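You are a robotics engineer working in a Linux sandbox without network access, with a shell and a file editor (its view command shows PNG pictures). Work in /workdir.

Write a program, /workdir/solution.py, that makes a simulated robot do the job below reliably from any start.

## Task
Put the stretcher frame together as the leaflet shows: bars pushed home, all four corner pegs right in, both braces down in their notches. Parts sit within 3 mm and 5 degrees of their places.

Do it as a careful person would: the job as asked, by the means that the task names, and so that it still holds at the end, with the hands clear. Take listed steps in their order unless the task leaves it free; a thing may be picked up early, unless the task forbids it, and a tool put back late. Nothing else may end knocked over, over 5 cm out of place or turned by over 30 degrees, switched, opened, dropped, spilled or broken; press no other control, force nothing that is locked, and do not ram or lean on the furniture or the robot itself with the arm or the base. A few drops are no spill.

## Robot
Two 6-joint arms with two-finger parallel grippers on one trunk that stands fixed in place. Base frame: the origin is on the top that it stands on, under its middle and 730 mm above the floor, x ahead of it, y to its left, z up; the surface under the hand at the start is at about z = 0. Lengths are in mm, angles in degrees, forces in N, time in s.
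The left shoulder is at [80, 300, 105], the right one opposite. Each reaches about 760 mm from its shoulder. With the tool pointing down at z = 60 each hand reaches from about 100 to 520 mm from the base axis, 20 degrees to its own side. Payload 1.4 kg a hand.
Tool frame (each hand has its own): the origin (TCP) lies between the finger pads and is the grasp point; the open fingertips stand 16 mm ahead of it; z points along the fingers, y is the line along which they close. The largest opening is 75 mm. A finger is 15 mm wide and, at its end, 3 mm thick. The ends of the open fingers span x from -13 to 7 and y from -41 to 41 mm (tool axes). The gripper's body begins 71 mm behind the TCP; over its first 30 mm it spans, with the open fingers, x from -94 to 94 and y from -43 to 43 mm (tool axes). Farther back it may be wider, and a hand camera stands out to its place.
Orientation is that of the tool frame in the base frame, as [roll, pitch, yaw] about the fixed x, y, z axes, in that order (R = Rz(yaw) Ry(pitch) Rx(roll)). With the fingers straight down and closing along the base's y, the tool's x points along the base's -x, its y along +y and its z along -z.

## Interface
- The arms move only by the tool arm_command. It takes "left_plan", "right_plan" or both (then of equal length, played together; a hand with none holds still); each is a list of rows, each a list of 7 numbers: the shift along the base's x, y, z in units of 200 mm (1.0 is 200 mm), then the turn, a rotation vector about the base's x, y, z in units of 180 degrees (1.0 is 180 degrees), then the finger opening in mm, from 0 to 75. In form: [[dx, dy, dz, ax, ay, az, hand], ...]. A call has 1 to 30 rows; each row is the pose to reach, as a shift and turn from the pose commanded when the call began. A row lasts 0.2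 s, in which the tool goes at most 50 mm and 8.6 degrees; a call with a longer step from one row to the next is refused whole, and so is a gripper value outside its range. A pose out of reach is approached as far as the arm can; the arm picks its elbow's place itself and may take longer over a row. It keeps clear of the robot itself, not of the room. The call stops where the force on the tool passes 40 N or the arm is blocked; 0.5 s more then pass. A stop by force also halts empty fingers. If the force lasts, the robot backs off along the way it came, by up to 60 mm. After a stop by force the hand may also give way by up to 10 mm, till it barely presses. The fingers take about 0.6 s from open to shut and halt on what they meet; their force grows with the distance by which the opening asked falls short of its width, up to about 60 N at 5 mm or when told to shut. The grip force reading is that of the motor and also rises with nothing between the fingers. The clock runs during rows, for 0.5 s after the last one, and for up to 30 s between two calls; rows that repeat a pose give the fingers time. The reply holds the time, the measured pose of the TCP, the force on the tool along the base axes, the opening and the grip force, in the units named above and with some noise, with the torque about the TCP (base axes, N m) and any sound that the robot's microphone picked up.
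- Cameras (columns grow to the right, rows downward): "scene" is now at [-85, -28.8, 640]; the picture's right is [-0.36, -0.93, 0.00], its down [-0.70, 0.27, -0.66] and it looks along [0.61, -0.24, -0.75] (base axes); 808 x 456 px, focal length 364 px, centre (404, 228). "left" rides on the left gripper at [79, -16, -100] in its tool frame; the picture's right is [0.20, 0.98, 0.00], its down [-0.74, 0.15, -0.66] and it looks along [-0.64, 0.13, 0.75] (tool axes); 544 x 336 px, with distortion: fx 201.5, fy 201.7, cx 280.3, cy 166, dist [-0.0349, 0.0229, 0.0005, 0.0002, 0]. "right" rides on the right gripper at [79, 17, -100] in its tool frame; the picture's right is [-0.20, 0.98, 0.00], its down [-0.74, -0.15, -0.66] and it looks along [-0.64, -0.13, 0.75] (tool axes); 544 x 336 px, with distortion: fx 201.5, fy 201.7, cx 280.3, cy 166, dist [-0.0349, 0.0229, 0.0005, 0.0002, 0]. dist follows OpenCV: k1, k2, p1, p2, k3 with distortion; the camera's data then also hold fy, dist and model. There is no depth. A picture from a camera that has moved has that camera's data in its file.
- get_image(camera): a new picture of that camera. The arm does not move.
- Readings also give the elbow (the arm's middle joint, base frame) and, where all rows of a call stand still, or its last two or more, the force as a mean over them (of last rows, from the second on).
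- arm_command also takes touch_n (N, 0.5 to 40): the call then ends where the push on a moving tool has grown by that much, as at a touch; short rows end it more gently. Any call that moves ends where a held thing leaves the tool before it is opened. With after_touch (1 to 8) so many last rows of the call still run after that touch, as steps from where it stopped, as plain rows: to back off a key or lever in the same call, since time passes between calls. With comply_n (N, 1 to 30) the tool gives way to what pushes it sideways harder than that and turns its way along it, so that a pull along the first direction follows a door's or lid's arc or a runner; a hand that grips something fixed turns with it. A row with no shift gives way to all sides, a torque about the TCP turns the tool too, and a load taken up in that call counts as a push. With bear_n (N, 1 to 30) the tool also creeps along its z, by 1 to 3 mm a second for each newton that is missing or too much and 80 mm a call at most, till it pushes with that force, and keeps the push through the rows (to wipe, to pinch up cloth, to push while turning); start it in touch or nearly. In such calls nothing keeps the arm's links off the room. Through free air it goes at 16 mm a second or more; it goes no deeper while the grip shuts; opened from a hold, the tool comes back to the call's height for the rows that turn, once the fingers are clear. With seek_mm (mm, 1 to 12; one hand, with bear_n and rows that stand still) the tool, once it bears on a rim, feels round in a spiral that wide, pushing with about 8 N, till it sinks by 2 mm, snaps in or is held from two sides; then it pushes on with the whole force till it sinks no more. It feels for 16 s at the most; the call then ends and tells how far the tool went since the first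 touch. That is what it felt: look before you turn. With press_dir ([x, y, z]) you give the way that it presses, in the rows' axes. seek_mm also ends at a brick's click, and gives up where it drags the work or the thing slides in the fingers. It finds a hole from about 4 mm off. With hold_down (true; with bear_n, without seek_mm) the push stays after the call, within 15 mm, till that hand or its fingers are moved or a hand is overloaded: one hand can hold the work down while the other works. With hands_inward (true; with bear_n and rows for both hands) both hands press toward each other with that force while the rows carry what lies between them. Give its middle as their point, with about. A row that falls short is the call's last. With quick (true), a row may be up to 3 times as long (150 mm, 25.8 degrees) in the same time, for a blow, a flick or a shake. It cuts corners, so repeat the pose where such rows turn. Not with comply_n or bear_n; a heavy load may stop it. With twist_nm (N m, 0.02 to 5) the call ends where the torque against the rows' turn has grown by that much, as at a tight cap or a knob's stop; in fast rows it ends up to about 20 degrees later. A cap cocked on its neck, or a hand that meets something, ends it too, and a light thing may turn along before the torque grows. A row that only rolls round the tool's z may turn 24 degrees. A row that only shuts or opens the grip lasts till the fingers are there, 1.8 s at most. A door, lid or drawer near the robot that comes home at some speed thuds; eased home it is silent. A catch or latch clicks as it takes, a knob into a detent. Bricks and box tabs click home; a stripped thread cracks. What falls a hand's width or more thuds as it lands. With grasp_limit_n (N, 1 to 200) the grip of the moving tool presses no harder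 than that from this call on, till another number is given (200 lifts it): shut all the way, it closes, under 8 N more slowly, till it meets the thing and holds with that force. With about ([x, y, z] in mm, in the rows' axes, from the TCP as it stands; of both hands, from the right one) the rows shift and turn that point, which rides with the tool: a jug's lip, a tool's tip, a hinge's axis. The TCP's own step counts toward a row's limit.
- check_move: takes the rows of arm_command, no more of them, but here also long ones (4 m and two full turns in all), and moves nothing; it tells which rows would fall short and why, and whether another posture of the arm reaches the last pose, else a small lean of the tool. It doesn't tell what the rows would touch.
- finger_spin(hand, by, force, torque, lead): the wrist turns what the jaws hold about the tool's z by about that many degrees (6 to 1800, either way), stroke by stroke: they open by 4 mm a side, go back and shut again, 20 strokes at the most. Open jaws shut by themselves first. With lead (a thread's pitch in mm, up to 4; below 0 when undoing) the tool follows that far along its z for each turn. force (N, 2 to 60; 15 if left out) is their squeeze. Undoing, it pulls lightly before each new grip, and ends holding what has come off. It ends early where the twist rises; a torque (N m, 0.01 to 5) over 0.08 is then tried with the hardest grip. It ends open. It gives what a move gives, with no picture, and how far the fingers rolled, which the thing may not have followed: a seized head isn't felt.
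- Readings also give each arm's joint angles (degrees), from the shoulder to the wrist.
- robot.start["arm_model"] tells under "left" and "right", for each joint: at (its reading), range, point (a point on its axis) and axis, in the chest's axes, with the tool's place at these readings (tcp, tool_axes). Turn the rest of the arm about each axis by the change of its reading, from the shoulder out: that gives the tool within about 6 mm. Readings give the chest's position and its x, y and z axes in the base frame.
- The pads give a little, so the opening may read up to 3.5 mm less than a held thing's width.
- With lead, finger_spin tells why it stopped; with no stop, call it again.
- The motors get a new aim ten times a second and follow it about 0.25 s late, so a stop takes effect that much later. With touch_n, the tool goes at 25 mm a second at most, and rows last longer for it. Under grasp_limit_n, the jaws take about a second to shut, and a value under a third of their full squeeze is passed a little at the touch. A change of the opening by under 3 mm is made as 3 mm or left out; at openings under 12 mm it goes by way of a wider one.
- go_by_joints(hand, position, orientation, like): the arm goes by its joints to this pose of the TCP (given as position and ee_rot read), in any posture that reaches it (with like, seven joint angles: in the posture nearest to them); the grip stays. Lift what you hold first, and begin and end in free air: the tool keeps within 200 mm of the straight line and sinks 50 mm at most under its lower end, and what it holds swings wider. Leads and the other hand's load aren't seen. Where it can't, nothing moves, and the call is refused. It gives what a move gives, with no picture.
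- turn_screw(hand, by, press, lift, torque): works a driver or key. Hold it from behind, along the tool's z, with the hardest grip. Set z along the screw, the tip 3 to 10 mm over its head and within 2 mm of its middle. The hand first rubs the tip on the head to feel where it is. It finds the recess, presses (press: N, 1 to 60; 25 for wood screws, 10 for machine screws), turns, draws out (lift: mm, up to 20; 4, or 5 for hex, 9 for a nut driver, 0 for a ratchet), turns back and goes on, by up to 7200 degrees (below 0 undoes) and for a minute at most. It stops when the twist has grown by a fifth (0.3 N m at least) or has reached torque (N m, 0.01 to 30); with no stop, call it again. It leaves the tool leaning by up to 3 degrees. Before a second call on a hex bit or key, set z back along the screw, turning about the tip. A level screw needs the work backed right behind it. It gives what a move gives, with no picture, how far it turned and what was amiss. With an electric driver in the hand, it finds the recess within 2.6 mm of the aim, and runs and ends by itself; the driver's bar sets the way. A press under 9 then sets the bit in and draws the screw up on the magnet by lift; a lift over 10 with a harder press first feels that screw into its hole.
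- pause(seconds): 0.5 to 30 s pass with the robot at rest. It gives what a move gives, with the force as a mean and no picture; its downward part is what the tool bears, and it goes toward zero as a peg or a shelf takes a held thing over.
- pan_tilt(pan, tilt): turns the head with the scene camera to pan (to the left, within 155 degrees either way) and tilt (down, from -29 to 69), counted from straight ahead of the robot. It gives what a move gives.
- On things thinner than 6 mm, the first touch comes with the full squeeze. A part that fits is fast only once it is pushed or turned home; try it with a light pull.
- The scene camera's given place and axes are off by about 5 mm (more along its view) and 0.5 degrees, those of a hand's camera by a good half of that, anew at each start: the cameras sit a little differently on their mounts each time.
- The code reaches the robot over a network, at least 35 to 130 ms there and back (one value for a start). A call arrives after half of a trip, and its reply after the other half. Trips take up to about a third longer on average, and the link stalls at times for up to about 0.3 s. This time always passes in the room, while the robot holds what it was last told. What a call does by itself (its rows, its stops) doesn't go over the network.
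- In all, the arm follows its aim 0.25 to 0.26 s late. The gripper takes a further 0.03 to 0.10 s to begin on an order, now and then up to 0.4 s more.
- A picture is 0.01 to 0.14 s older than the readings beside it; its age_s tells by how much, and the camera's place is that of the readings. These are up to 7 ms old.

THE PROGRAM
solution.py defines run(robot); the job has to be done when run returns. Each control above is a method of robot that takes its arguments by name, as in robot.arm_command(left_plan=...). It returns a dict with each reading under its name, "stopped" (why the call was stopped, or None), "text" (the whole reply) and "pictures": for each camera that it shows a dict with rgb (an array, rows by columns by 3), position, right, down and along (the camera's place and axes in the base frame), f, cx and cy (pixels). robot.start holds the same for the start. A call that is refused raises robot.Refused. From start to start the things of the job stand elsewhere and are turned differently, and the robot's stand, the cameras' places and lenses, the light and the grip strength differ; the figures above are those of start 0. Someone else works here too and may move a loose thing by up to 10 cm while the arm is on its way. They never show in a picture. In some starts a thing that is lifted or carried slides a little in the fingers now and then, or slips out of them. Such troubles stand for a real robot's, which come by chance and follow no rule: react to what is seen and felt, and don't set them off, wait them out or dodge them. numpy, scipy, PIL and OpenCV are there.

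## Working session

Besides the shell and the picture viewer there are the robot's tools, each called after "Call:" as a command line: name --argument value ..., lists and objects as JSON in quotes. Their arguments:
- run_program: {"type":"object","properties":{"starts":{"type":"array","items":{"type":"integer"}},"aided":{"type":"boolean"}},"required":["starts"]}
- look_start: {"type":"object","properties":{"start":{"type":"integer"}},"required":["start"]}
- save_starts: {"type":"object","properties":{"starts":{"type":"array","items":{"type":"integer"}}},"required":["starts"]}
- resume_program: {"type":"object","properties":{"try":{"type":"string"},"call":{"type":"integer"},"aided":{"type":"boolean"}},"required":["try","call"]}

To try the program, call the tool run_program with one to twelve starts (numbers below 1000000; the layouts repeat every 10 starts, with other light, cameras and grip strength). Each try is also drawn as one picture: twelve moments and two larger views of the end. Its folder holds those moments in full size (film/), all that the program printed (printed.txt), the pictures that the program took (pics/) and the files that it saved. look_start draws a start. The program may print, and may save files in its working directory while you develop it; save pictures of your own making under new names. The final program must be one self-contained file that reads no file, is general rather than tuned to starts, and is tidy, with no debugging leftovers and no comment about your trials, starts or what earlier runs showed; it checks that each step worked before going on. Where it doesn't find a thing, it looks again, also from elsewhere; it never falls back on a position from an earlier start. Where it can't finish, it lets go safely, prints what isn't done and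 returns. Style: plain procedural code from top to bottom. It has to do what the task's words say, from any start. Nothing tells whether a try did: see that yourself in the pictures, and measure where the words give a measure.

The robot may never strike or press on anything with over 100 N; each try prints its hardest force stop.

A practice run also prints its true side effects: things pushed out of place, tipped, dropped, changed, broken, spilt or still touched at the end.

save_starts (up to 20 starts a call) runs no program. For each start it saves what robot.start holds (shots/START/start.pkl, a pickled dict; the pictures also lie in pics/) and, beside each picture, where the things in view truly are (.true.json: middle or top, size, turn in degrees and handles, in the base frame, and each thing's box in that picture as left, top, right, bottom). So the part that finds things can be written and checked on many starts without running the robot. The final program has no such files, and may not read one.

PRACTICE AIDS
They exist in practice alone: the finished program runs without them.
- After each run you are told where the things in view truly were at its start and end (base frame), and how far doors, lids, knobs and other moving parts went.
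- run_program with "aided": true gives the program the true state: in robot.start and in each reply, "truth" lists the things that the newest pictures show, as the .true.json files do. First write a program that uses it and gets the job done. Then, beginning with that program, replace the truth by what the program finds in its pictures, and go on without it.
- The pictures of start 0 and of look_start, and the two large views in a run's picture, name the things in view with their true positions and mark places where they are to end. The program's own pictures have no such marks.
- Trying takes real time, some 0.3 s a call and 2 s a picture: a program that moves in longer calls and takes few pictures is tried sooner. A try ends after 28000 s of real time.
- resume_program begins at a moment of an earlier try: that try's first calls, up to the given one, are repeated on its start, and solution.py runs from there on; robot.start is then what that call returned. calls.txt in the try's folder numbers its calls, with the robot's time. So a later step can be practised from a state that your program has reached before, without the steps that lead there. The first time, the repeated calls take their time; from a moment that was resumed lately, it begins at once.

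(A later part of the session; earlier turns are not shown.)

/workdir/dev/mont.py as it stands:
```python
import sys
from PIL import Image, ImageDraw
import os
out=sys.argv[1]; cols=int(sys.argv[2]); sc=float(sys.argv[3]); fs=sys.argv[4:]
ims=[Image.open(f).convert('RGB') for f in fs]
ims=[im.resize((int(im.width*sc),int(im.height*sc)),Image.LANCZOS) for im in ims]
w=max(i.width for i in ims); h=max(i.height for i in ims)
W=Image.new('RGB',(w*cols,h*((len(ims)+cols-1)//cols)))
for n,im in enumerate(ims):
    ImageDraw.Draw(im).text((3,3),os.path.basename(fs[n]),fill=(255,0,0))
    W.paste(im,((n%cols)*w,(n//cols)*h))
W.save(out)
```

Call:
run_program --starts '[200,201,202,203,204,205,206,207,208,209,210,211]'

```text
start 200: the program ran to its end; ended at 1026 s after 657 calls; force stops 0; side effects: none; picture: runs/060_start200/film.png
truly, at the start (base frame, mm): long stretcher bar middle [250.0, -305.0, 23.0], turned 90.0 degrees; long stretcher bar middle [375.0, -680.0, 23.0], turned -179.0 degrees; short stretcher bar middle [385.0, -530.0, 23.0], turned 88.0 degrees; short stretcher bar middle [365.0, -80.0, 23.0], turned 92.0 degrees; short cross brace middle [375.0, -605.0, 18.0], turned 180.0 degrees; long cross brace middle [375.0, -5.0, 18.0], turned 180.0 degrees; corner peg middle [460.0, 80.0, 32.0], turned 90.0 degrees; corner peg middle [410.0, 80.0, 32.0], turned 90.0 degrees; corner peg middle [360.0, 80.0, 32.0], turned 90.0 degrees; corner peg middle [310.0, 80.0, 32.0], turned 90.0 degrees; leaflet middle [17.0, -629.0, 133.0], turned 89.0 degrees; peg holder middle [385.0, 80.0, 24.0], turned 90.0 degrees; work board middle [375.0, -305.0, 6.0], turned 90.0 degrees
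truly, at the end (base frame, mm): long stretcher bar middle [326.0, -215.0, 23.0], turned 116.0 degrees; long stretcher bar middle [385.0, -529.0, 23.0], turned 179.0 degrees; short stretcher bar middle [481.0, -300.0, 23.0], turned 110.0 degrees; short stretcher bar middle [376.0, -85.0, 23.0], turned 90.0 degrees; short cross brace middle [375.0, -604.0, 18.0], turned -180.0 degrees; long cross brace middle [375.0, -5.0, 18.0], turned -180.0 degrees; corner peg middle [460.0, 80.0, 32.0], turned 90.0 degrees; corner peg middle [410.0, 80.0, 32.0], turned 90.0 degrees; corner peg middle [360.0, 80.0, 32.0], turned 90.0 degrees; corner peg middle [310.0, 80.0, 32.0], turned 90.0 degrees; peg holder middle [385.0, 80.0, 24.0], turned 90.0 degrees; work board middle [375.0, -305.0, 6.0], turned 90.0 degrees; leaflet middle [15.0, -629.0, 133.0], turned 88.0 degrees
Trouble: the right arm stopped: what it held has slipped out
Trouble: the short bar isn't where it was
Trouble: the long bar isn't where it was
Trouble: the short bar is nowhere to be seen
Trouble: the short bar is nowhere to be seen
Trouble: the short bar is nowhere to be seen
Trouble: the short bar is nowhere to be seen
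Trouble: the short bar is nowhere to be seen
Trouble: the short bar is nowhere to be seen
Trouble: the short bar is nowhere to be seen
Trouble: the short bar is nowhere to be seen
Trouble: the short bar is nowhere to be seen
Trouble: the short bar is nowhere to be seen
Not done: the first long bar isn't laid out; a short bar isn't home; a short bar isn't home; the second long bar isn't home; a corner peg isn't in; a corner peg isn't in; a corner peg isn't in; a corner peg isn't in; the short brace isn't down; the long brace isn't down.

start 201: the program ran to its end; ended at 1239 s after 791 calls; force stops 0; side effects: none; picture: runs/060_start201/film.png
truly, at the start (base frame, mm): long stretcher bar middle [251.0, -314.0, 23.0], turned 89.0 degrees; long stretcher bar middle [369.0, -691.0, 23.0], turned 180.0 degrees; short stretcher bar middle [382.0, -542.0, 23.0], turned 87.0 degrees; short stretcher bar middle [371.0, -91.0, 23.0], turned 91.0 degrees; short cross brace middle [371.0, -616.0, 18.0], turned 179.0 degrees; long cross brace middle [382.0, -16.0, 18.0], turned 179.0 degrees; corner peg middle [469.0, 67.0, 32.0], turned 89.0 degrees; corner peg middle [419.0, 68.0, 32.0], turned 89.0 degrees; corner peg middle [369.0, 69.0, 32.0], turned 89.0 degrees; corner peg middle [319.0, 70.0, 32.0], turned 89.0 degrees; work board middle [376.0, -316.0, 6.0], turned 89.0 degrees; peg holder middle [394.0, 68.0, 24.0], turned 89.0 degrees
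truly, at the end (base frame, mm): long stretcher bar middle [249.0, -319.0, 23.0], turned 89.0 degrees; long stretcher bar middle [453.0, -322.0, 23.0], turned 89.0 degrees; short stretcher bar middle [349.0, -452.0, 23.0], turned 89.0 degrees; short stretcher bar middle [353.0, -187.0, 23.0], turned 89.0 degrees; short cross brace middle [351.0, -321.0, 28.0], turned 179.0 degrees; long cross brace middle [351.0, -321.0, 28.0], turned 89.0 degrees; corner peg middle [451.0, -454.0, 30.0], turned 29.0 degrees; corner peg middle [455.0, -189.0, 30.0], turned 56.0 degrees; corner peg middle [247.0, -450.0, 30.0], turned 3.0 degrees; corner peg middle [251.0, -186.0, 30.0], turned 74.0 degrees; peg holder middle [393.0, 66.0, 24.0], turned 89.0 degrees; work board middle [376.0, -316.0, 6.0], turned 89.0 degrees; leaflet middle [24.0, -613.0, 133.0], turned 89.0 degrees
The frame is together.

start 202: the program ran to its end; ended at 1169 s after 720 calls; force stops 0; side effects: none; picture: runs/060_start202/film.png
truly, at the start (base frame, mm): long stretcher bar middle [254.0, -312.0, 23.0], turned 90.0 degrees; long stretcher bar middle [382.0, -686.0, 23.0], turned -179.0 degrees; short stretcher bar middle [391.0, -536.0, 23.0], turned 88.0 degrees; short stretcher bar middle [368.0, -86.0, 23.0], turned 92.0 degrees; short cross brace middle [381.0, -611.0, 18.0], turned -180.0 degrees; long cross brace middle [377.0, -11.0, 18.0], turned -180.0 degrees; corner peg middle [462.0, 75.0, 32.0], turned 90.0 degrees; corner peg middle [412.0, 75.0, 32.0], turned 90.0 degrees; corner peg middle [362.0, 74.0, 32.0], turned 90.0 degrees; corner peg middle [312.0, 74.0, 32.0], turned 90.0 degrees; work board middle [379.0, -311.0, 6.0], turned 90.0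 degrees; peg holder middle [387.0, 74.0, 24.0], turned 90.0 degrees
truly, at the end (base frame, mm): long stretcher bar middle [254.0, -314.0, 23.0], turned 90.0 degrees; long stretcher bar middle [459.0, -312.0, 23.0], turned 90.0 degrees; short stretcher bar middle [358.0, -445.0, 23.0], turned 90.0 degrees; short stretcher bar middle [356.0, -181.0, 23.0], turned 90.0 degrees; short cross brace middle [357.0, -313.0, 28.0], turned -180.0 degrees; long cross brace middle [357.0, -314.0, 28.0], turned 90.0 degrees; corner peg middle [459.0, -444.0, 30.0], turned 24.0 degrees; corner peg middle [457.0, -180.0, 30.0], turned 59.0 degrees; corner peg middle [255.0, -446.0, 30.0], turned 4.0 degrees; corner peg middle [253.0, -182.0, 30.0], turned 75.0 degrees; peg holder middle [387.0, 74.0, 24.0], turned 90.0 degrees; work board middle [379.0, -311.0, 6.0], turned 90.0 degrees; leaflet middle [45.0, -623.0, 133.0], turned 84.0 degrees
Trouble: the short bar isn't where it was
The frame is together.

start 203: the program ran to its end; ended at 1114 s after 670 calls; force stops 0; side effects: none; picture: runs/060_start203/film.png
truly, at the start (base frame, mm): long stretcher bar middle [250.0, -305.0, 23.0], turned 90.0 degrees; long stretcher bar middle [375.0, -680.0, 23.0], turned -179.0 degrees; short stretcher bar middle [385.0, -530.0, 23.0], turned 88.0 degrees; short stretcher bar middle [365.0, -80.0, 23.0], turned 92.0 degrees; short cross brace middle [375.0, -605.0, 18.0], turned 180.0 degrees; long cross brace middle [375.0, -5.0, 18.0], turned 180.0 degrees; corner peg middle [460.0, 80.0, 32.0], turned 90.0 degrees; corner peg middle [410.0, 80.0, 32.0], turned 90.0 degrees; corner peg middle [360.0, 80.0, 32.0], turned 90.0 degrees; corner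 peg middle [310.0, 80.0, 32.0], turned 90.0 degrees; work board middle [375.0, -305.0, 6.0], turned 90.0 degrees; peg holder middle [385.0, 80.0, 24.0], turned 90.0 degrees
truly, at the end (base frame, mm): long stretcher bar middle [252.0, -305.0, 23.0], turned 89.0 degrees; long stretcher bar middle [457.0, -305.0, 23.0], turned 89.0 degrees; short stretcher bar middle [353.0, -437.0, 23.0], turned 90.0 degrees; short stretcher bar middle [356.0, -173.0, 23.0], turned 90.0 degrees; short cross brace middle [355.0, -305.0, 28.0], turned 180.0 degrees; long cross brace middle [355.0, -306.0, 28.0], turned 89.0 degrees; corner peg middle [455.0, -438.0, 30.0], turned 15.0 degrees; corner peg middle [458.0, -173.0, 30.0], turned 45.0 degrees; corner peg middle [251.0, -437.0, 30.0], turned 14.0 degrees; corner peg middle [254.0, -172.0, 30.0], turned 74.0 degrees; peg holder middle [388.0, 83.0, 24.0], turned 90.0 degrees; work board middle [375.0, -305.0, 6.0], turned 90.0 degrees; leaflet middle [65.0, -661.0, 133.0], turned 95.0 degrees
Trouble: the short brace isn't down
The frame is together.

start 204: the program ran to its end; ended at 953 s after 580 calls; force stops 0; side effects: none; picture: runs/060_start204/film.png
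truly, at the start (base frame, mm): long stretcher bar middle [250.0, -305.0, 23.0], turned 90.0 degrees; long stretcher bar middle [375.0, -680.0, 23.0], turned -179.0 degrees; short stretcher bar middle [385.0, -530.0, 23.0], turned 88.0 degrees; short stretcher bar middle [365.0, -80.0, 23.0], turned 92.0 degrees; short cross brace middle [375.0, -605.0, 18.0], turned 180.0 degrees; long cross brace middle [375.0, -5.0, 18.0], turned 180.0 degrees; corner peg middle [460.0, 80.0, 32.0], turned 90.0 degrees; corner peg middle [410.0, 80.0, 32.0], turned 90.0 degrees; corner peg middle [360.0, 80.0, 32.0], turned 90.0 degrees; corner peg middle [310.0, 80.0, 32.0], turned 90.0 degrees; work board middle [375.0, -305.0, 6.0], turned 90.0 degrees; peg holder middle [385.0, 80.0, 24.0], turned 90.0 degrees
truly, at the end (base frame, mm): long stretcher bar middle [250.0, -304.0, 23.0], turned 90.0 degrees; long stretcher bar middle [454.0, -304.0, 23.0], turned 90.0 degrees; short stretcher bar middle [352.0, -436.0, 23.0], turned 90.0 degrees; short stretcher bar middle [351.0, -171.0, 23.0], turned 90.0 degrees; short cross brace middle [352.0, -304.0, 28.0], turned -180.0 degrees; long cross brace middle [352.0, -305.0, 28.0], turned 90.0 degrees; corner peg middle [454.0, -436.0, 30.0], turned 28.0 degrees; corner peg middle [453.0, -172.0, 30.0], turned 61.0 degrees; corner peg middle [250.0, -436.0, 30.0], turned 8.0 degrees; corner peg middle [250.0, -172.0, 30.0], turned 67.0 degrees; peg holder middle [385.0, 78.0, 24.0], turned 90.0 degrees; work board middle [375.0, -305.0, 6.0], turned 90.0 degrees; leaflet middle [23.0, -642.0, 133.0], turned 96.0 degrees
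The frame is together.

start 205: the program ran to its end; ended at 1102 s after 665 calls; force stops 0; side effects: none; picture: runs/060_start205/film.png
truly, at the start (base frame, mm): long stretcher bar middle [306.0, -292.0, 23.0], turned 90.0 degrees; long stretcher bar middle [433.0, -666.0, 23.0], turned -179.0 degrees; short stretcher bar middle [442.0, -516.0, 23.0], turned 88.0 degrees; short stretcher bar middle [419.0, -66.0, 23.0], turned 92.0 degrees; short cross brace middle [433.0, -591.0, 18.0], turned -180.0 degrees; long cross brace middle [428.0, 9.0, 18.0], turned -180.0 degrees; corner peg middle [513.0, 94.0, 32.0], turned 90.0 degrees; corner peg middle [463.0, 94.0, 32.0], turned 90.0 degrees; corner peg middle [413.0, 93.0, 32.0], turned 90.0 degrees; corner peg middle [363.0, 93.0, 32.0], turned 90.0 degrees; leaflet middle [83.0, -636.0, 133.0], turned 101.0 degrees; peg holder middle [438.0, 94.0, 24.0], turned 90.0 degrees; work board middle [431.0, -291.0, 6.0], turned 90.0 degrees; tape measure middle [-145.0, -885.0, 33.0], turned -70.0 degrees
truly, at the end (base frame, mm): long stretcher bar middle [274.0, -294.0, 23.0], turned 90.0 degrees; long stretcher bar middle [479.0, -292.0, 23.0], turned 90.0 degrees; short stretcher bar middle [377.0, -425.0, 23.0], turned 90.0 degrees; short stretcher bar middle [376.0, -161.0, 23.0], turned 90.0 degrees; short cross brace middle [377.0, -293.0, 28.0], turned -180.0 degrees; long cross brace middle [377.0, -294.0, 28.0], turned 90.0 degrees; corner peg middle [479.0, -424.0, 30.0], turned 36.0 degrees; corner peg middle [478.0, -160.0, 30.0], turned 64.0 degrees; corner peg middle [275.0, -426.0, 30.0], turned 15.0 degrees; corner peg middle [274.0, -161.0, 30.0], turned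 75.0 degrees; peg holder middle [443.0, 93.0, 24.0], turned 90.0 degrees; leaflet middle [83.0, -636.0, 133.0], turned 101.0 degrees; work board middle [431.0, -291.0, 6.0], turned 90.0 degrees
Trouble: the right arm stopped: what it held has slipped out
The frame is together.

start 206: the program ran to its end; ended at 1032 s after 611 calls; force stops 0; side effects: none; picture: runs/060_start206/film.png
truly, at the start (base frame, mm): long stretcher bar middle [249.0, -296.0, 23.0], turned 91.0 degrees; long stretcher bar middle [380.0, -669.0, 23.0], turned -178.0 degrees; short stretcher bar middle [387.0, -519.0, 23.0], turned 89.0 degrees; short stretcher bar middle [360.0, -69.0, 23.0], turned 93.0 degrees; short cross brace middle [379.0, -594.0, 18.0], turned -179.0 degrees; long cross brace middle [369.0, 6.0, 18.0], turned -179.0 degrees; corner peg middle [452.0, 93.0, 32.0], turned 91.0 degrees; corner peg middle [402.0, 92.0, 32.0], turned 91.0 degrees; corner peg middle [352.0, 91.0, 32.0], turned 91.0 degrees; corner peg middle [302.0, 90.0, 32.0], turned 91.0 degrees; work board middle [374.0, -294.0, 6.0], turned 91.0 degrees; peg holder middle [377.0, 91.0, 24.0], turned 91.0 degrees
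truly, at the end (base frame, mm): long stretcher bar middle [248.0, -297.0, 23.0], turned 91.0 degrees; long stretcher bar middle [453.0, -293.0, 23.0], turned 91.0 degrees; short stretcher bar middle [353.0, -427.0, 23.0], turned 91.0 degrees; short stretcher bar middle [348.0, -162.0, 23.0], turned 91.0 degrees; short cross brace middle [351.0, -295.0, 28.0], turned -179.0 degrees; long cross brace middle [351.0, -296.0, 28.0], turned 91.0 degrees; corner peg middle [455.0, -425.0, 30.0], turned 28.0 degrees; corner peg middle [450.0, -161.0, 30.0], turned 59.0 degrees; corner peg middle [251.0, -429.0, 30.0], turned 5.0 degrees; corner peg middle [246.0, -165.0, 30.0], turned 76.0 degrees; peg holder middle [383.0, 94.0, 24.0], turned 91.0 degrees; work board middle [374.0, -294.0, 6.0], turned 91.0 degrees; leaflet middle [39.0, -645.0, 133.0], turned 84.0 degrees
The frame is together.

start 207: the program ran to its end; ended at 928 s after 564 calls; force stops 0; side effects: none; picture: runs/060_start207/film.png
truly, at the start (base frame, mm): long stretcher bar middle [247.0, -304.0, 23.0], turned 90.0 degrees; long stretcher bar middle [372.0, -679.0, 23.0], turned -179.0 degrees; short stretcher bar middle [382.0, -529.0, 23.0], turned 88.0 degrees; short stretcher bar middle [363.0, -79.0, 23.0], turned 92.0 degrees; short cross brace middle [372.0, -604.0, 18.0], turned 180.0 degrees; long cross brace middle [373.0, -4.0, 18.0], turned 180.0 degrees; corner peg middle [458.0, 80.0, 32.0], turned 90.0 degrees; corner peg middle [408.0, 81.0, 32.0], turned 90.0 degrees; corner peg middle [358.0, 81.0, 32.0], turned 90.0 degrees; corner peg middle [308.0, 81.0, 32.0], turned 90.0 degrees; leaflet middle [29.0, -624.0, 133.0], turned 78.0 degrees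; peg holder middle [383.0, 81.0, 24.0], turned 90.0 degrees; work board middle [372.0, -304.0, 6.0], turned 90.0 degrees
truly, at the end (base frame, mm): long stretcher bar middle [245.0, -305.0, 23.0], turned 91.0 degrees; long stretcher bar middle [450.0, -303.0, 23.0], turned 91.0 degrees; short stretcher bar middle [349.0, -436.0, 23.0], turned 91.0 degrees; short stretcher bar middle [347.0, -171.0, 23.0], turned 91.0 degrees; short cross brace middle [348.0, -304.0, 28.0], turned -179.0 degrees; long cross brace middle [348.0, -305.0, 28.0], turned 91.0 degrees; corner peg middle [451.0, -435.0, 30.0], turned 26.0 degrees; corner peg middle [448.0, -171.0, 30.0], turned 59.0 degrees; corner peg middle [247.0, -437.0, 30.0], turned 2.0 degrees; corner peg middle [244.0, -173.0, 30.0], turned 72.0 degrees; peg holder middle [385.0, 83.0, 24.0], turned 90.0 degrees; work board middle [372.0, -304.0, 6.0], turned 90.0 degrees; leaflet middle [29.0, -624.0, 133.0], turned 78.0 degrees
The frame is together.

start 208: the program ran to its end; ended at 1126 s after 676 calls; force stops 0; side effects: none; picture: runs/060_start208/film.png
truly, at the start (base frame, mm): long stretcher bar middle [296.0, -297.0, 23.0], turned 90.0 degrees; long stretcher bar middle [424.0, -671.0, 23.0], turned -179.0 degrees; short stretcher bar middle [433.0, -521.0, 23.0], turned 88.0 degrees; short stretcher bar middle [410.0, -71.0, 23.0], turned 92.0 degrees; short cross brace middle [424.0, -596.0, 18.0], turned -180.0 degrees; long cross brace middle [419.0, 4.0, 18.0], turned -180.0 degrees; corner peg middle [503.0, 89.0, 32.0], turned 90.0 degrees; corner peg middle [453.0, 89.0, 32.0], turned 90.0 degrees; corner peg middle [403.0, 89.0, 32.0], turned 90.0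 degrees; corner peg middle [353.0, 88.0, 32.0], turned 90.0 degrees; leaflet middle [65.0, -634.0, 133.0], turned 94.0 degrees; peg holder middle [428.0, 89.0, 24.0], turned 90.0 degrees; work board middle [421.0, -296.0, 6.0], turned 90.0 degrees; tape measure middle [-145.0, -885.0, 33.0], turned -70.0 degrees
truly, at the end (base frame, mm): long stretcher bar middle [270.0, -297.0, 23.0], turned 91.0 degrees; long stretcher bar middle [474.0, -294.0, 23.0], turned 91.0 degrees; short stretcher bar middle [374.0, -427.0, 23.0], turned 91.0 degrees; short stretcher bar middle [370.0, -163.0, 23.0], turned 91.0 degrees; short cross brace middle [372.0, -296.0, 28.0], turned -179.0 degrees; long cross brace middle [372.0, -296.0, 28.0], turned 91.0 degrees; corner peg middle [477.0, -426.0, 30.0], turned 32.0 degrees; corner peg middle [472.0, -162.0, 30.0], turned 67.0 degrees; corner peg middle [273.0, -429.0, 30.0], turned 16.0 degrees; corner peg middle [268.0, -165.0, 30.0], turned 75.0 degrees; peg holder middle [435.0, 90.0, 24.0], turned 90.0 degrees; leaflet middle [65.0, -634.0, 133.0], turned 94.0 degrees; work board middle [421.0, -296.0, 6.0], turned 90.0 degrees
The frame is together.

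start 209: the program ran to its end; ended at 919 s after 550 calls; force stops 0; side effects: none; picture: runs/060_start209/film.png
truly, at the start (base frame, mm): long stretcher bar middle [250.0, -305.0, 23.0], turned 90.0 degrees; long stretcher bar middle [375.0, -680.0, 23.0], turned -179.0 degrees; short stretcher bar middle [385.0, -530.0, 23.0], turned 88.0 degrees; short stretcher bar middle [365.0, -80.0, 23.0], turned 92.0 degrees; short cross brace middle [375.0, -605.0, 18.0], turned 180.0 degrees; long cross brace middle [375.0, -5.0, 18.0], turned 180.0 degrees; corner peg middle [460.0, 80.0, 32.0], turned 90.0 degrees; corner peg middle [410.0, 80.0, 32.0], turned 90.0 degrees; corner peg middle [360.0, 80.0, 32.0], turned 90.0 degrees; corner peg middle [310.0, 80.0, 32.0], turned 90.0 degrees; leaflet middle [45.0, -662.0, 133.0], turned 88.0 degrees; peg holder middle [385.0, 80.0, 24.0], turned 90.0 degrees; work board middle [375.0, -305.0, 6.0], turned 90.0 degrees
truly, at the end (base frame, mm): long stretcher bar middle [250.0, -305.0, 23.0], turned 90.0 degrees; long stretcher bar middle [454.0, -304.0, 23.0], turned 90.0 degrees; short stretcher bar middle [352.0, -436.0, 23.0], turned 90.0 degrees; short stretcher bar middle [351.0, -172.0, 23.0], turned 90.0 degrees; short cross brace middle [352.0, -304.0, 28.0], turned -180.0 degrees; long cross brace middle [352.0, -305.0, 28.0], turned 90.0 degrees; corner peg middle [454.0, -435.0, 30.0], turned 21.0 degrees; corner peg middle [453.0, -171.0, 30.0], turned 59.0 degrees; corner peg middle [251.0, -437.0, 30.0], turned 2.0 degrees; corner peg middle [249.0, -172.0, 30.0], turned 66.0 degrees; peg holder middle [386.0, 83.0, 24.0], turned 90.0 degrees; work board middle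 [375.0, -305.0, 6.0], turned 90.0 degrees; leaflet middle [45.0, -662.0, 133.0], turned 88.0 degrees
Trouble: the short bar isn't where it was
The frame is together.

start 210: the program ran to its end; ended at 993 s after 603 calls; force stops 0; side effects: none; picture: runs/060_start210/film.png
truly, at the start (base frame, mm): long stretcher bar middle [250.0, -305.0, 23.0], turned 90.0 degrees; long stretcher bar middle [375.0, -680.0, 23.0], turned -179.0 degrees; short stretcher bar middle [385.0, -530.0, 23.0], turned 88.0 degrees; short stretcher bar middle [365.0, -80.0, 23.0], turned 92.0 degrees; short cross brace middle [375.0, -605.0, 18.0], turned 180.0 degrees; long cross brace middle [375.0, -5.0, 18.0], turned 180.0 degrees; corner peg middle [460.0, 80.0, 32.0], turned 90.0 degrees; corner peg middle [410.0, 80.0, 32.0], turned 90.0 degrees; corner peg middle [360.0, 80.0, 32.0], turned 90.0 degrees; corner peg middle [310.0, 80.0, 32.0], turned 90.0 degrees; leaflet middle [17.0, -629.0, 133.0], turned 89.0 degrees; peg holder middle [385.0, 80.0, 24.0], turned 90.0 degrees; work board middle [375.0, -305.0, 6.0], turned 90.0 degrees
truly, at the end (base frame, mm): long stretcher bar middle [249.0, -308.0, 23.0], turned 90.0 degrees; long stretcher bar middle [454.0, -306.0, 23.0], turned 90.0 degrees; short stretcher bar middle [352.0, -439.0, 23.0], turned 90.0 degrees; short stretcher bar middle [351.0, -175.0, 23.0], turned 90.0 degrees; short cross brace middle [352.0, -307.0, 28.0], turned -180.0 degrees; long cross brace middle [352.0, -308.0, 28.0], turned 90.0 degrees; corner peg middle [454.0, -438.0, 30.0], turned 28.0 degrees; corner peg middle [453.0, -174.0, 30.0], turned 61.0 degrees; corner peg middle [250.0, -440.0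, 30.0], turned 8.0 degrees; corner peg middle [249.0, -176.0, 30.0], turned 75.0 degrees; peg holder middle [386.0, 80.0, 24.0], turned 90.0 degrees; work board middle [375.0, -305.0, 6.0], turned 90.0 degrees; leaflet middle [17.0, -629.0, 133.0], turned 89.0 degrees
The frame is together.

start 211: the program ran to its end; ended at 935 s after 563 calls; force stops 0; side effects: none; picture: runs/060_start211/film.png
truly, at the start (base frame, mm): long stretcher bar middle [251.0, -314.0, 23.0], turned 89.0 degrees; long stretcher bar middle [369.0, -691.0, 23.0], turned 180.0 degrees; short stretcher bar middle [382.0, -542.0, 23.0], turned 87.0 degrees; short stretcher bar middle [371.0, -91.0, 23.0], turned 91.0 degrees; short cross brace middle [371.0, -616.0, 18.0], turned 179.0 degrees; long cross brace middle [382.0, -16.0, 18.0], turned 179.0 degrees; corner peg middle [469.0, 67.0, 32.0], turned 89.0 degrees; corner peg middle [419.0, 68.0, 32.0], turned 89.0 degrees; corner peg middle [369.0, 69.0, 32.0], turned 89.0 degrees; corner peg middle [319.0, 70.0, 32.0], turned 89.0 degrees; work board middle [376.0, -316.0, 6.0], turned 89.0 degrees; peg holder middle [394.0, 68.0, 24.0], turned 89.0 degrees
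truly, at the end (base frame, mm): long stretcher bar middle [250.0, -316.0, 23.0], turned 89.0 degrees; long stretcher bar middle [455.0, -320.0, 23.0], turned 89.0 degrees; short stretcher bar middle [350.0, -450.0, 23.0], turned 89.0 degrees; short stretcher bar middle [354.0, -186.0, 23.0], turned 89.0 degrees; short cross brace middle [352.0, -319.0, 28.0], turned 179.0 degrees; long cross brace middle [352.0, -319.0, 28.0], turned 89.0 degrees; corner peg middle [452.0, -452.0, 30.0], turned 26.0 degrees; corner peg middle [457.0, -188.0, 30.0], turned 61.0 degrees; corner peg middle [248.0, -448.0, 30.0], turned 2.0 degrees; corner peg middle [253.0, -184.0, 30.0], turned 69.0 degrees; peg holder middle [395.0, 69.0, 24.0], turned 88.0 degrees; work board middle [376.0, -316.0, 6.0], turned 89.0 degrees; leaflet middle [24.0, -613.0, 133.0], turned 89.0 degrees
The frame is together.
```

View /workdir/runs/060_start200/film.png

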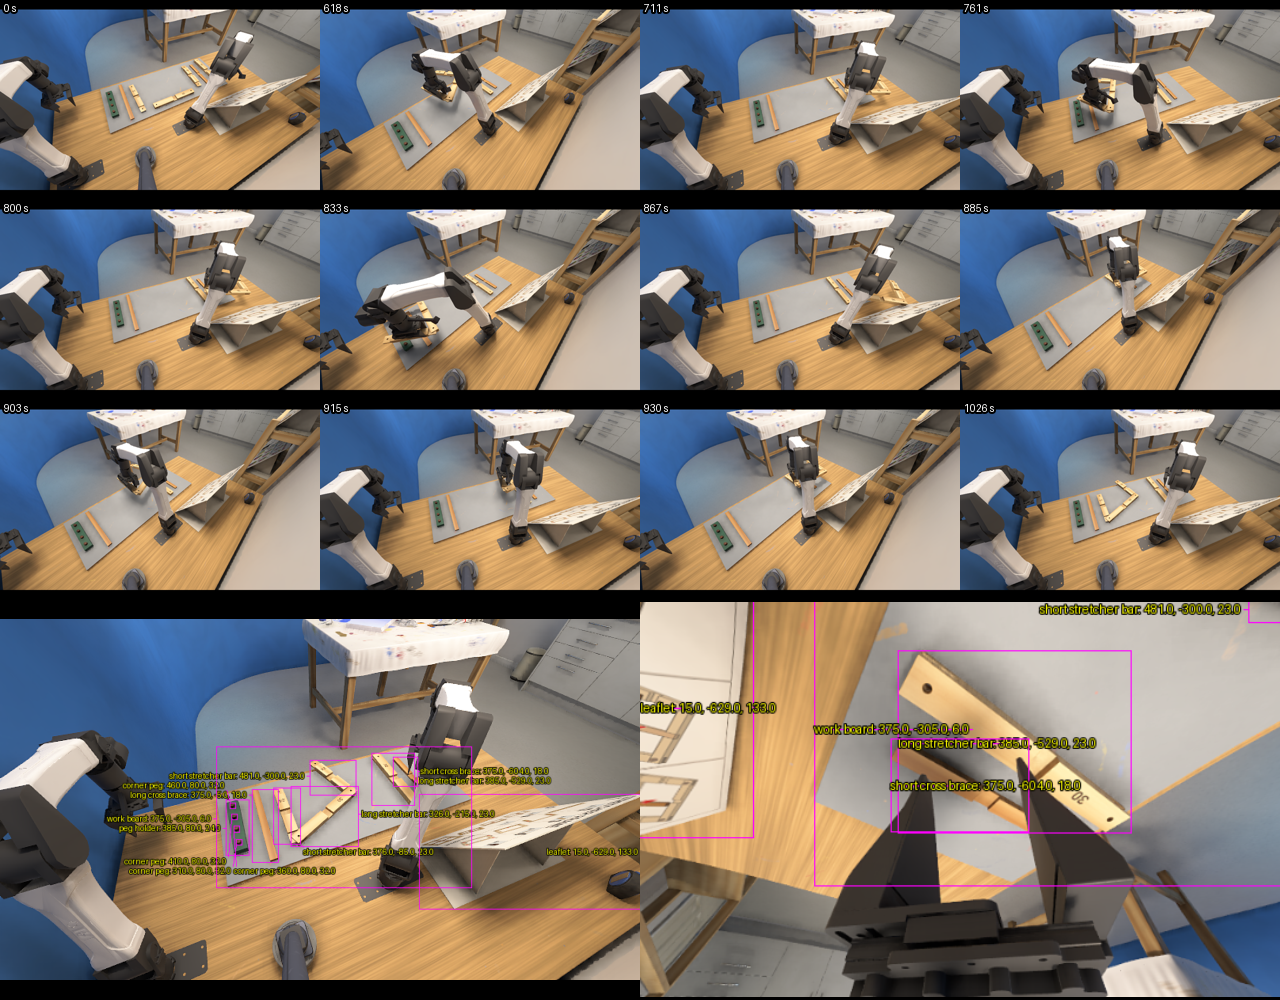

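```bash
cd /workdir; ls runs/060_start200; grep -n -E "go_by|pan_tilt" runs/060_start200/calls.txt | head -30; ls runs/060_start200/pics | grep png | grep scene | head -40 | tr '\n' ' '; ls runs/060_start200/film
```

```text
calls.txt
film
film.png
pics
printed.txt
solution.py
2:2 1.1 s go_by_joints
164:164 242.5 s go_by_joints
165:165 243.8 s pan_tilt
210:210 318.6 s go_by_joints
211:211 319.7 s pan_tilt
328:328 493.4 s go_by_joints
329:329 494.4 s pan_tilt
336:336 513.6 s pan_tilt
343:343 525.1 s pan_tilt
350:350 536.6 s pan_tilt
355:355 545.2 s go_by_joints
356:356 546.6 s pan_tilt
363:363 557.3 s pan_tilt
370:370 568.9 s pan_tilt
377:377 580.8 s pan_tilt
382:382 589.2 s go_by_joints
383:383 590.6 s pan_tilt
390:390 601.2 s pan_tilt
397:397 612.1 s pan_tilt
404:404 623.5 s pan_tilt
409:409 631.6 s go_by_joints
410:410 633.0 s pan_tilt
417:417 643.4 s pan_tilt
424:424 654.4 s pan_tilt
431:431 666.0 s pan_tilt
436:436 674.2 s go_by_joints
437:437 675.6 s pan_tilt
444:444 686.0 s pan_tilt
451:451 697.1 s pan_tilt
458:458 709.2 s pan_tilt
000_scene.png 001_scene.png 004_scene.png 006_scene.png 197_scene.png 200_scene.png 203_scene.png 247_scene.png 249_scene.png 251_scene.png 372_scene.png 374_scene.png 376_scene.png 379_scene.png 381_scene.png 383_scene.png 386_scene.png 388_scene.png 390_scene.png 393_scene.png 395_scene.png 399_scene.png 401_scene.png 403_scene.png 406_scene.png 408_scene.png 410_scene.png 413_scene.png 415_scene.png 417_scene.png 420_scene.png 422_scene.png 426_scene.png 428_scene.png 430_scene.png 433_scene.png 435_scene.png 437_scene.png 440_scene.png 442_scene.png 00_0s.png
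01_618s.png
02_711s.png
03_761s.png
04_800s.png
05_833s.png
06_867s.png
07_885s.png
08_903s.png
09_915s.png
10_930s.png
11_1026s.png
```

```bash
cd /workdir; P=runs/060_start200/pics; python3 dev/mont.py tmp/m200a.png 3 0.62 $P/197_scene.png $P/200_scene.png $P/203_scene.png $P/247_scene.png $P/249_scene.png $P/251_scene.png $P/372_scene.png $P/374_scene.png $P/376_scene.png; ls $P | grep right.png | awk -F_ '$1>180 && $1<375' | tr '\n' ' '
```

```text
181_right.png 183_right.png 187_right.png 189_right.png 191_right.png 198_right.png 201_right.png 204_right.png 207_right.png 209_right.png 211_right.png 213_right.png 215_right.png 220_right.png 222_right.png 224_right.png 226_right.png 228_right.png 231_right.png 234_right.png 241_right.png 252_right.png 254_right.png 262_right.png 268_right.png 275_right.png 281_right.png 295_right.png 308_right.png 314_right.png 325_right.png 338_right.png 346_right.png 351_right.png 353_right.png 356_right.png 359_right.png 361_right.png 363_right.png 365_right.png 367_right.png 
```

View /workdir/tmp/m200a.png

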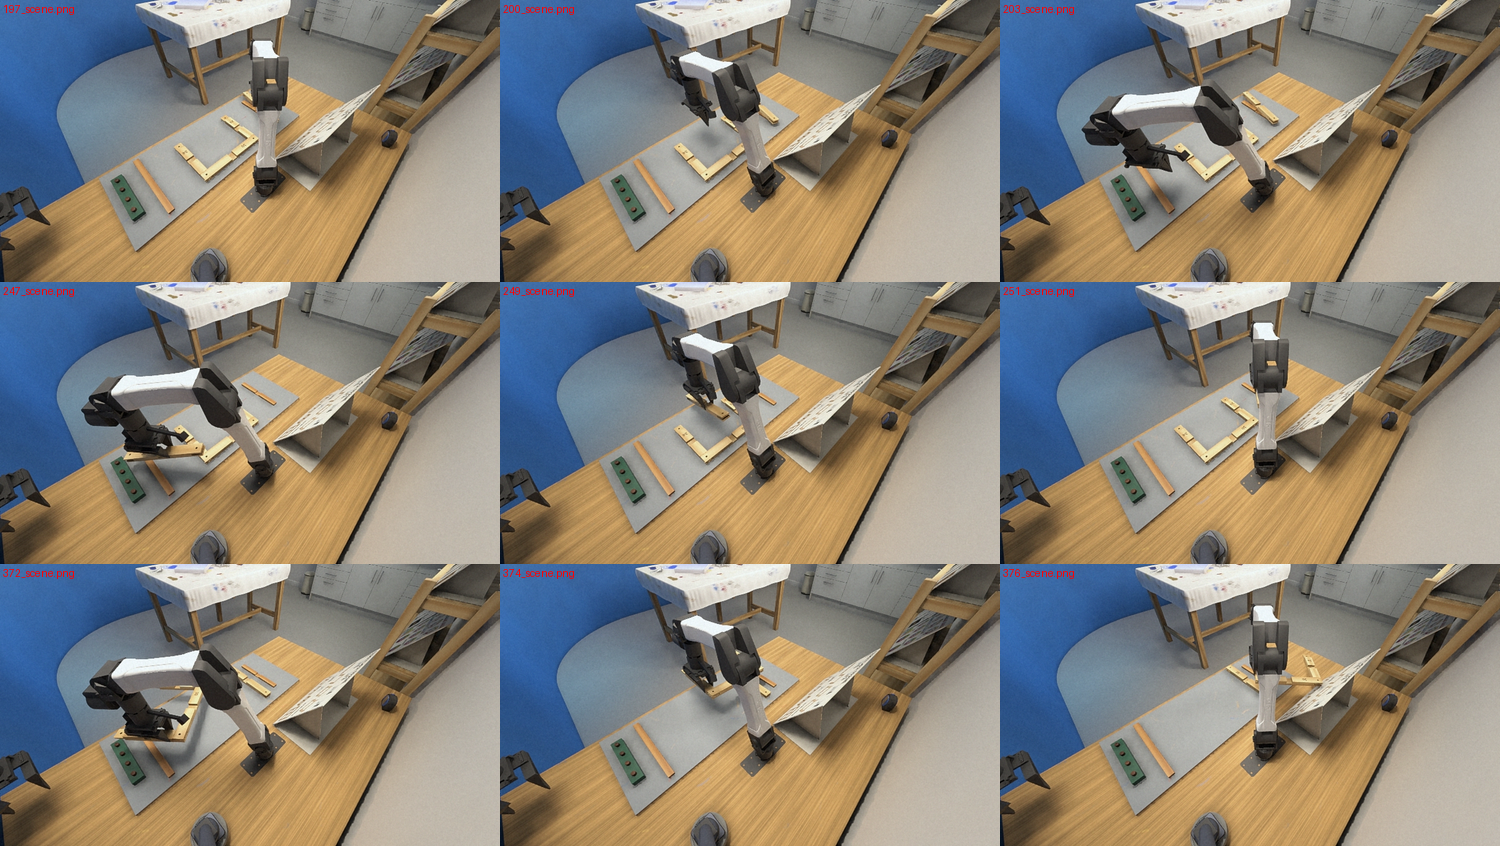

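```bash
cd /workdir; P=runs/060_start200/pics; python3 dev/mont.py tmp/m200b.png 3 0.9 $P/231_right.png $P/234_right.png $P/241_right.png $P/252_right.png $P/254_right.png $P/262_right.png $P/351_right.png $P/359_right.png $P/367_right.png; ./mk e4
```

```text
(no output)
```

View /workdir/tmp/m200b.png

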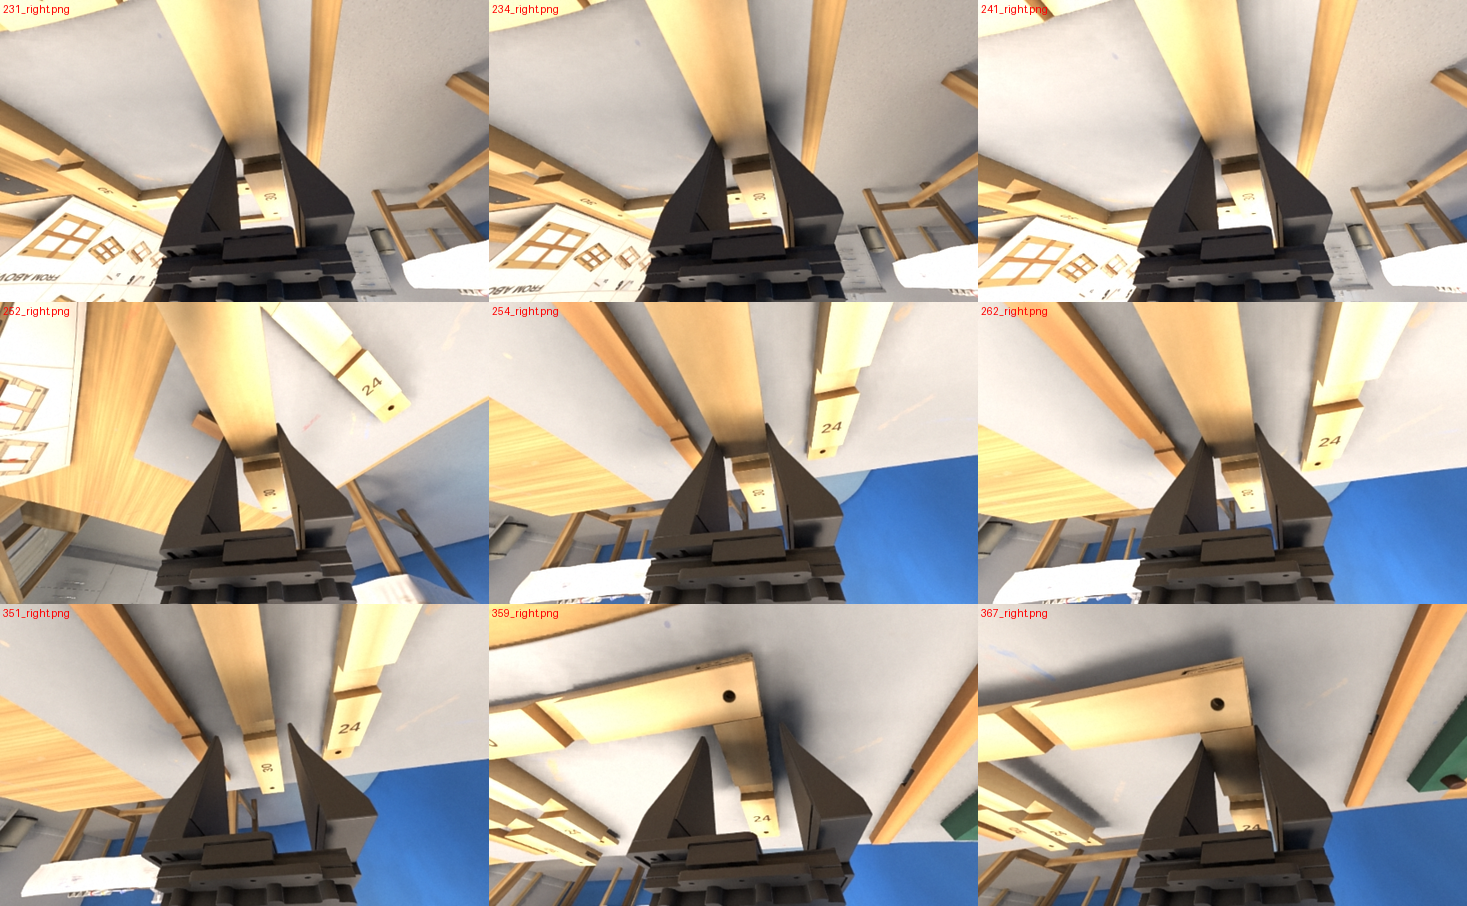

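Call:
run_program --starts '[200]'

```text
start 200: the program ran to its end; ended at 1007 s after 616 calls; force stops 0; side effects: none; picture: runs/061_start200/film.png
truly, at the start (base frame, mm): long stretcher bar middle [250.0, -305.0, 23.0], turned 90.0 degrees; long stretcher bar middle [375.0, -680.0, 23.0], turned -179.0 degrees; short stretcher bar middle [385.0, -530.0, 23.0], turned 88.0 degrees; short stretcher bar middle [365.0, -80.0, 23.0], turned 92.0 degrees; short cross brace middle [375.0, -605.0, 18.0], turned 180.0 degrees; long cross brace middle [375.0, -5.0, 18.0], turned 180.0 degrees; corner peg middle [460.0, 80.0, 32.0], turned 90.0 degrees; corner peg middle [410.0, 80.0, 32.0], turned 90.0 degrees; corner peg middle [360.0, 80.0, 32.0], turned 90.0 degrees; corner peg middle [310.0, 80.0, 32.0], turned 90.0 degrees; leaflet middle [17.0, -629.0, 133.0], turned 89.0 degrees; peg holder middle [385.0, 80.0, 24.0], turned 90.0 degrees; work board middle [375.0, -305.0, 6.0], turned 90.0 degrees
truly, at the end (base frame, mm): long stretcher bar middle [246.0, -306.0, 23.0], turned 90.0 degrees; long stretcher bar middle [450.0, -305.0, 23.0], turned -90.0 degrees; short stretcher bar middle [349.0, -437.0, 23.0], turned 90.0 degrees; short stretcher bar middle [348.0, -173.0, 23.0], turned 90.0 degrees; short cross brace middle [348.0, -306.0, 28.0], turned -180.0 degrees; long cross brace middle [348.0, -306.0, 28.0], turned 90.0 degrees; corner peg middle [451.0, -437.0, 30.0], turned 28.0 degrees; corner peg middle [450.0, -173.0, 30.0], turned 61.0 degrees; corner peg middle [247.0, -438.0, 30.0], turned 5.0 degrees; corner peg middle [246.0, -173.0, 30.0], turned 67.0 degrees; peg holder middle [386.0, 78.0,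 24.0], turned 90.0 degrees; work board middle [375.0, -305.0, 6.0], turned 90.0 degrees; leaflet middle [17.0, -629.0, 133.0], turned 89.0 degrees
[178] Trouble: the short bar isn't where it was
[186] found S0 [ 359.2 -172.8    0.5] -> [ 359.7 -173.9    0.3] 12.0 [ 23.2 -24.3  -8.4  32.6  32.2  28.3  23.4  -7.  -23.2  45.5  27.5  45.2]
[615] The frame is together.
```

```bash
cd /workdir; grep -n -B16 -A16 '^\[178\] Trouble' runs/061_start200/looks.txt | cut -c1-170; ls runs/061_start200/ck_*; grep -c "" runs/061_start200/calls.txt; grep -h "Trouble: the short bar isn't" runs/04[7-9]*/printed.txt runs/05*/printed.txt | sort | uniq -c | sort -k2 | head -40; grep -H "found S" runs/04[7-9]*/printed.txt runs/05*/printed.txt | cut -c1-200
```

```text
48-[151] frame A [ 257.5 -305.7  -89.8] S0 [0.21, 0.57, 0.31] S1 [-0.27, -2.15, 0.22]
49-[151] STEP the second long bar isn't home
50-[151] second [375.1 -77.6 -89. ] wide [ 505.8 -243.7]
51-  [153] look [ 1.8  2.  -1.2  0.6  0.3 -0.4] bd:51/1.0 B:138/0.9 sb:121/1.0 S1:54/1.0
52-  [160] look [ 0.1  0.1 -0.2  0.2  0.2 -0.1] bd:50/1.0 B:138/1.0 sb:128/1.0 S1:39/0.9
53-  [166] look [-0.4  0.3  0.4 -0.1  0.1 -0. ] bd:51/1.0 B:138/0.9 sb:129/1.0 S1:36/0.9
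54-  [168] look [-0.4 -0.  -0.6  0.   0.  -0. ] bd:50/1.0 B:143/1.0 sb:145/1.0 S1:21/0.9
55-  [171] look [-0.  -0.4  0.1 -0.   0.  -0. ] bd:49/1.0 B:147/1.0 sb:150/1.0
56-  [173] look [ 0.  -0.2  0.2  0.   0.   0. ] bd:51/1.0 B:118/0.9 sb:166/1.0
57-  [175] look [ 0.2 -0.1  0.2 -0.1  0.1 -0. ] bd:49/1.0 B:106/0.4 sb:136/0.9 S1:63/1.0
58-  [175] look [ 0.2 -0.1  0.2 -0.1  0.1 -0. ] bd:49/1.0 B:106/0.4 sb:136/0.9 S1:63/1.0
59-  [175] look [ 0.2 -0.1  0.2 -0.1  0.1 -0. ] bd:49/1.0 B:105/1.0 sb:136/0.9 S1:63/1.0
60-  [178] look [ 0.6  1.1  0.1  0.2  0.4 -0.1] bd:19/0.8 B:119/0.7 S0:48/0.5 A:116/1.0 sb:18/0.6 S1:41/0.8
61-  [178] look [ 0.9  1.1  0.   0.2  0.4 -0.2] bd:17/0.8 B:119/0.7 S0:48/0.5 A:116/1.0 sb:21/0.5 S1:42/0.7
62-  [178] look [ 1.2  1.4  0.6  0.3  0.4 -0.2] bd:18/0.8 B:119/0.7 S0:48/0.5 A:116/1.0 sb:22/0.5 S1:42/0.7
63-  [178] look [ 1.1  1.4  0.6  0.3  0.3 -0.2] bd:18/0.8 B:119/0.7 S0:48/0.5 A:116/1.0 S1:43/0.7
64:[178] Trouble: the short bar isn't where it was
65-[186] found S0 [ 359.2 -172.8    0.5] -> [ 359.7 -173.9    0.3] 12.0 [ 23.2 -24.3  -8.4  32.6  32.2  28.3  23.4  -7.  -23.2  45.5  27.5  45.2]
66-[186] STEP the second long bar isn't home
67-[186] second [-5.4 40.2  0. ] wide [-5.7  7.1]
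68-  [187] look [ 0.6  0.1  0.5 -0.3  0.1 -0.2] bd:56/1.0 B:96/0.9 sb:34/0.9 S1:114/0.5
69-  [187] look [ 0.7  0.4  0.5 -0.3  0.1 -0.2] bd:56/1.0 B:96/0.9 sb:34/0.9 S1:114/0.5
70-  [187] look [-0.2  0.4 -0.4 -0.5 -0.  -0. ] bd:57/1.0 B:96/0.9 sb:34/0.9 S1:114/0.5
71-  [187] look [-0.1  0.5 -0.1 -0.5 -0.   0. ] bd:57/1.0 B:96/0.9 sb:34/0.9
72-  [189] look [ 2.  -2.4  2.6 -0.2 -0.4  0.1] bd:26/1.0 B:122/0.8 S0:116/1.0 A:54/0.9 lb:40/1.0
73-  [192] look [-0.4  0.3 -0.7  0.1  0.2  0. ] bd:19/1.0 B:124/0.9 S0:108/1.0 A:39/1.0 lb:53/1.0
74-  [199] look [ 0.8  0.1  0.  -0.  -0.2 -0.1] bd:17/1.0 B:124/0.9 S0:105/1.0 A:26/1.0 lb:38/1.0
75-  [205] look [-0.3 -0.2 -0.2 -0.1  0.1  0.1] bd:17/1.0 B:124/0.9 S0:104/1.0 A:26/1.0 lb:38/1.0
76-  [211] look [ 0.2  0.4 -0.   0.  -0.2  0. ] bd:17/1.0 B:123/0.9 S0:105/1.0 A:25/1.0 lb:40/1.0
77-  [217] look [-0.1  0.3  0.2  0.  -0.   0. ] bd:18/1.0 B:123/0.9 S0:105/1.0 A:26/1.0 lb:41/1.0
78-  [224] look [-0.4  0.4 -0.5  0.1  0.1  0. ] bd:17/1.0 B:124/0.8 S0:102/1.0 A:27/1.0 lb:40/1.0
79-  [229] look [-0.6  0.8 -0.7 -0.   0.  -0.1] bd:20/1.0 B:134/0.9 S0:97/1.0 A:50/1.0 lb:50/1.0
80-[229] second [-0.6 38.4  0.2] wide [0.6 2.6]
runs/061_start200/ck_14.pkl
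runs/061_start200/ck_151.pkl
runs/061_start200/ck_186.pkl
runs/061_start200/ck_245.pkl
runs/061_start200/ck_334.pkl
runs/061_start200/ck_379.pkl
runs/061_start200/ck_441.pkl
runs/061_start200/ck_481.pkl
runs/061_start200/ck_523.pkl
runs/061_start200/ck_87.pkl
616
      4 Trouble: the short bar isn't where it was
      1 [104] Trouble: the short bar isn't where it was
      1 [110] Trouble: the short bar isn't where it was
      1 [145] Trouble: the short bar isn't where it was
      5 [16] Trouble: the short bar isn't where it was
      1 [91] Trouble: the short bar isn't where it was
runs/047_start84/printed.txt:[36] found S0 [370.6 -76.6   2.2] -> [366.1 -76.3   2.5] 12.0 [180.8 180. ]
runs/047_start84/printed.txt:[121] found S1 [ 392.1 -528.    -1.7] -> [ 437.1 -493.7   -5.3] 12.0 [-178.2  153.4]
runs/047_start93/printed.txt:[27] found S0 [355.3 -78.1   2. ] -> [ 396.  -115.3    2.3] 12.0 [-88.1 187.2 188.2 188.2 188.2]
runs/048_start100/printed.txt:[47] found S0 [ 392.6 -173.5    0.3] -> [ 383.3 -173.9   -1.5] 18.0 [ 55.6 144.2 147.3 145.   58.9 146.  147.3 148. ]
runs/048_start103/printed.txt:[27] found S0 [362.2 -78.8   1.7] -> [ 397.4 -139.7    5. ] 12.0 [-269.2  149.5  149.4  157.8  149.4]
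runs/048_start105/printed.txt:[126] found S1 [ 451.2 -514.1   -1.6] -> [ 449.7 -513.5   -1.6] 12.0 [130.4 125.7]
runs/049_start111/printed.txt:[88] found S1 [ 385.5 -540.8   -3. ] -> [ 382.8 -540.    -2.5] 12.0 [142.3 143. ]
runs/049_start116/printed.txt:[40] found S0 [354.4 -69.2   3.1] -> [352.6 -67.9   2.5] 12.0 [164.7 163.3]
runs/049_start116/printed.txt:[71] found S0 [351.3 -68.9   2.5] -> [350.7 -68.5   2. ] 12.0 [171.9 170.4]
runs/049_start125/printed.txt:[115] found S1 [ 447.1 -520.7   -1.1] -> [ 498.  -467.2   -2.4] 12.0 [-218.3  104.1]
runs/056_start146/printed.txt:[102] found S1 [ 392.9 -522.5   -1.1] -> [ 448.1 -484.2   -2.6] 12.0 [-177.4  129. ]
runs/056_start179/printed.txt:[27] found S0 [365.8 -76.7   1.9] -> [ 415.3 -157.3    4. ] 12.0 [-301.9  135.6]
runs/059_start162/printed.txt:[27] found S0 [366.2 -79.7   2.5] -> [ 422.6 -153.2    4.6] 12.0 [-267.9 -254.1 -205.2  132.3 -104.6 -123.6]
runs/059_start188/printed.txt:[156] found S1 [ 441.2 -512.7   -1. ] -> [ 482.1 -460.8    6.3] 12.0 [-149.4 -160.5 -142.8   97.1  -47.7  -44.9]
runs/059_start199/printed.txt:[27] found S0 [363.1 -85.7   2. ] -> [ 421.9 -166.3  -10.6] 12.0 [-253.  -229.1 -200.9  160.6  -87.4  -91.1]
```

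View /workdir/runs/061_start200/ov/0178.jpg

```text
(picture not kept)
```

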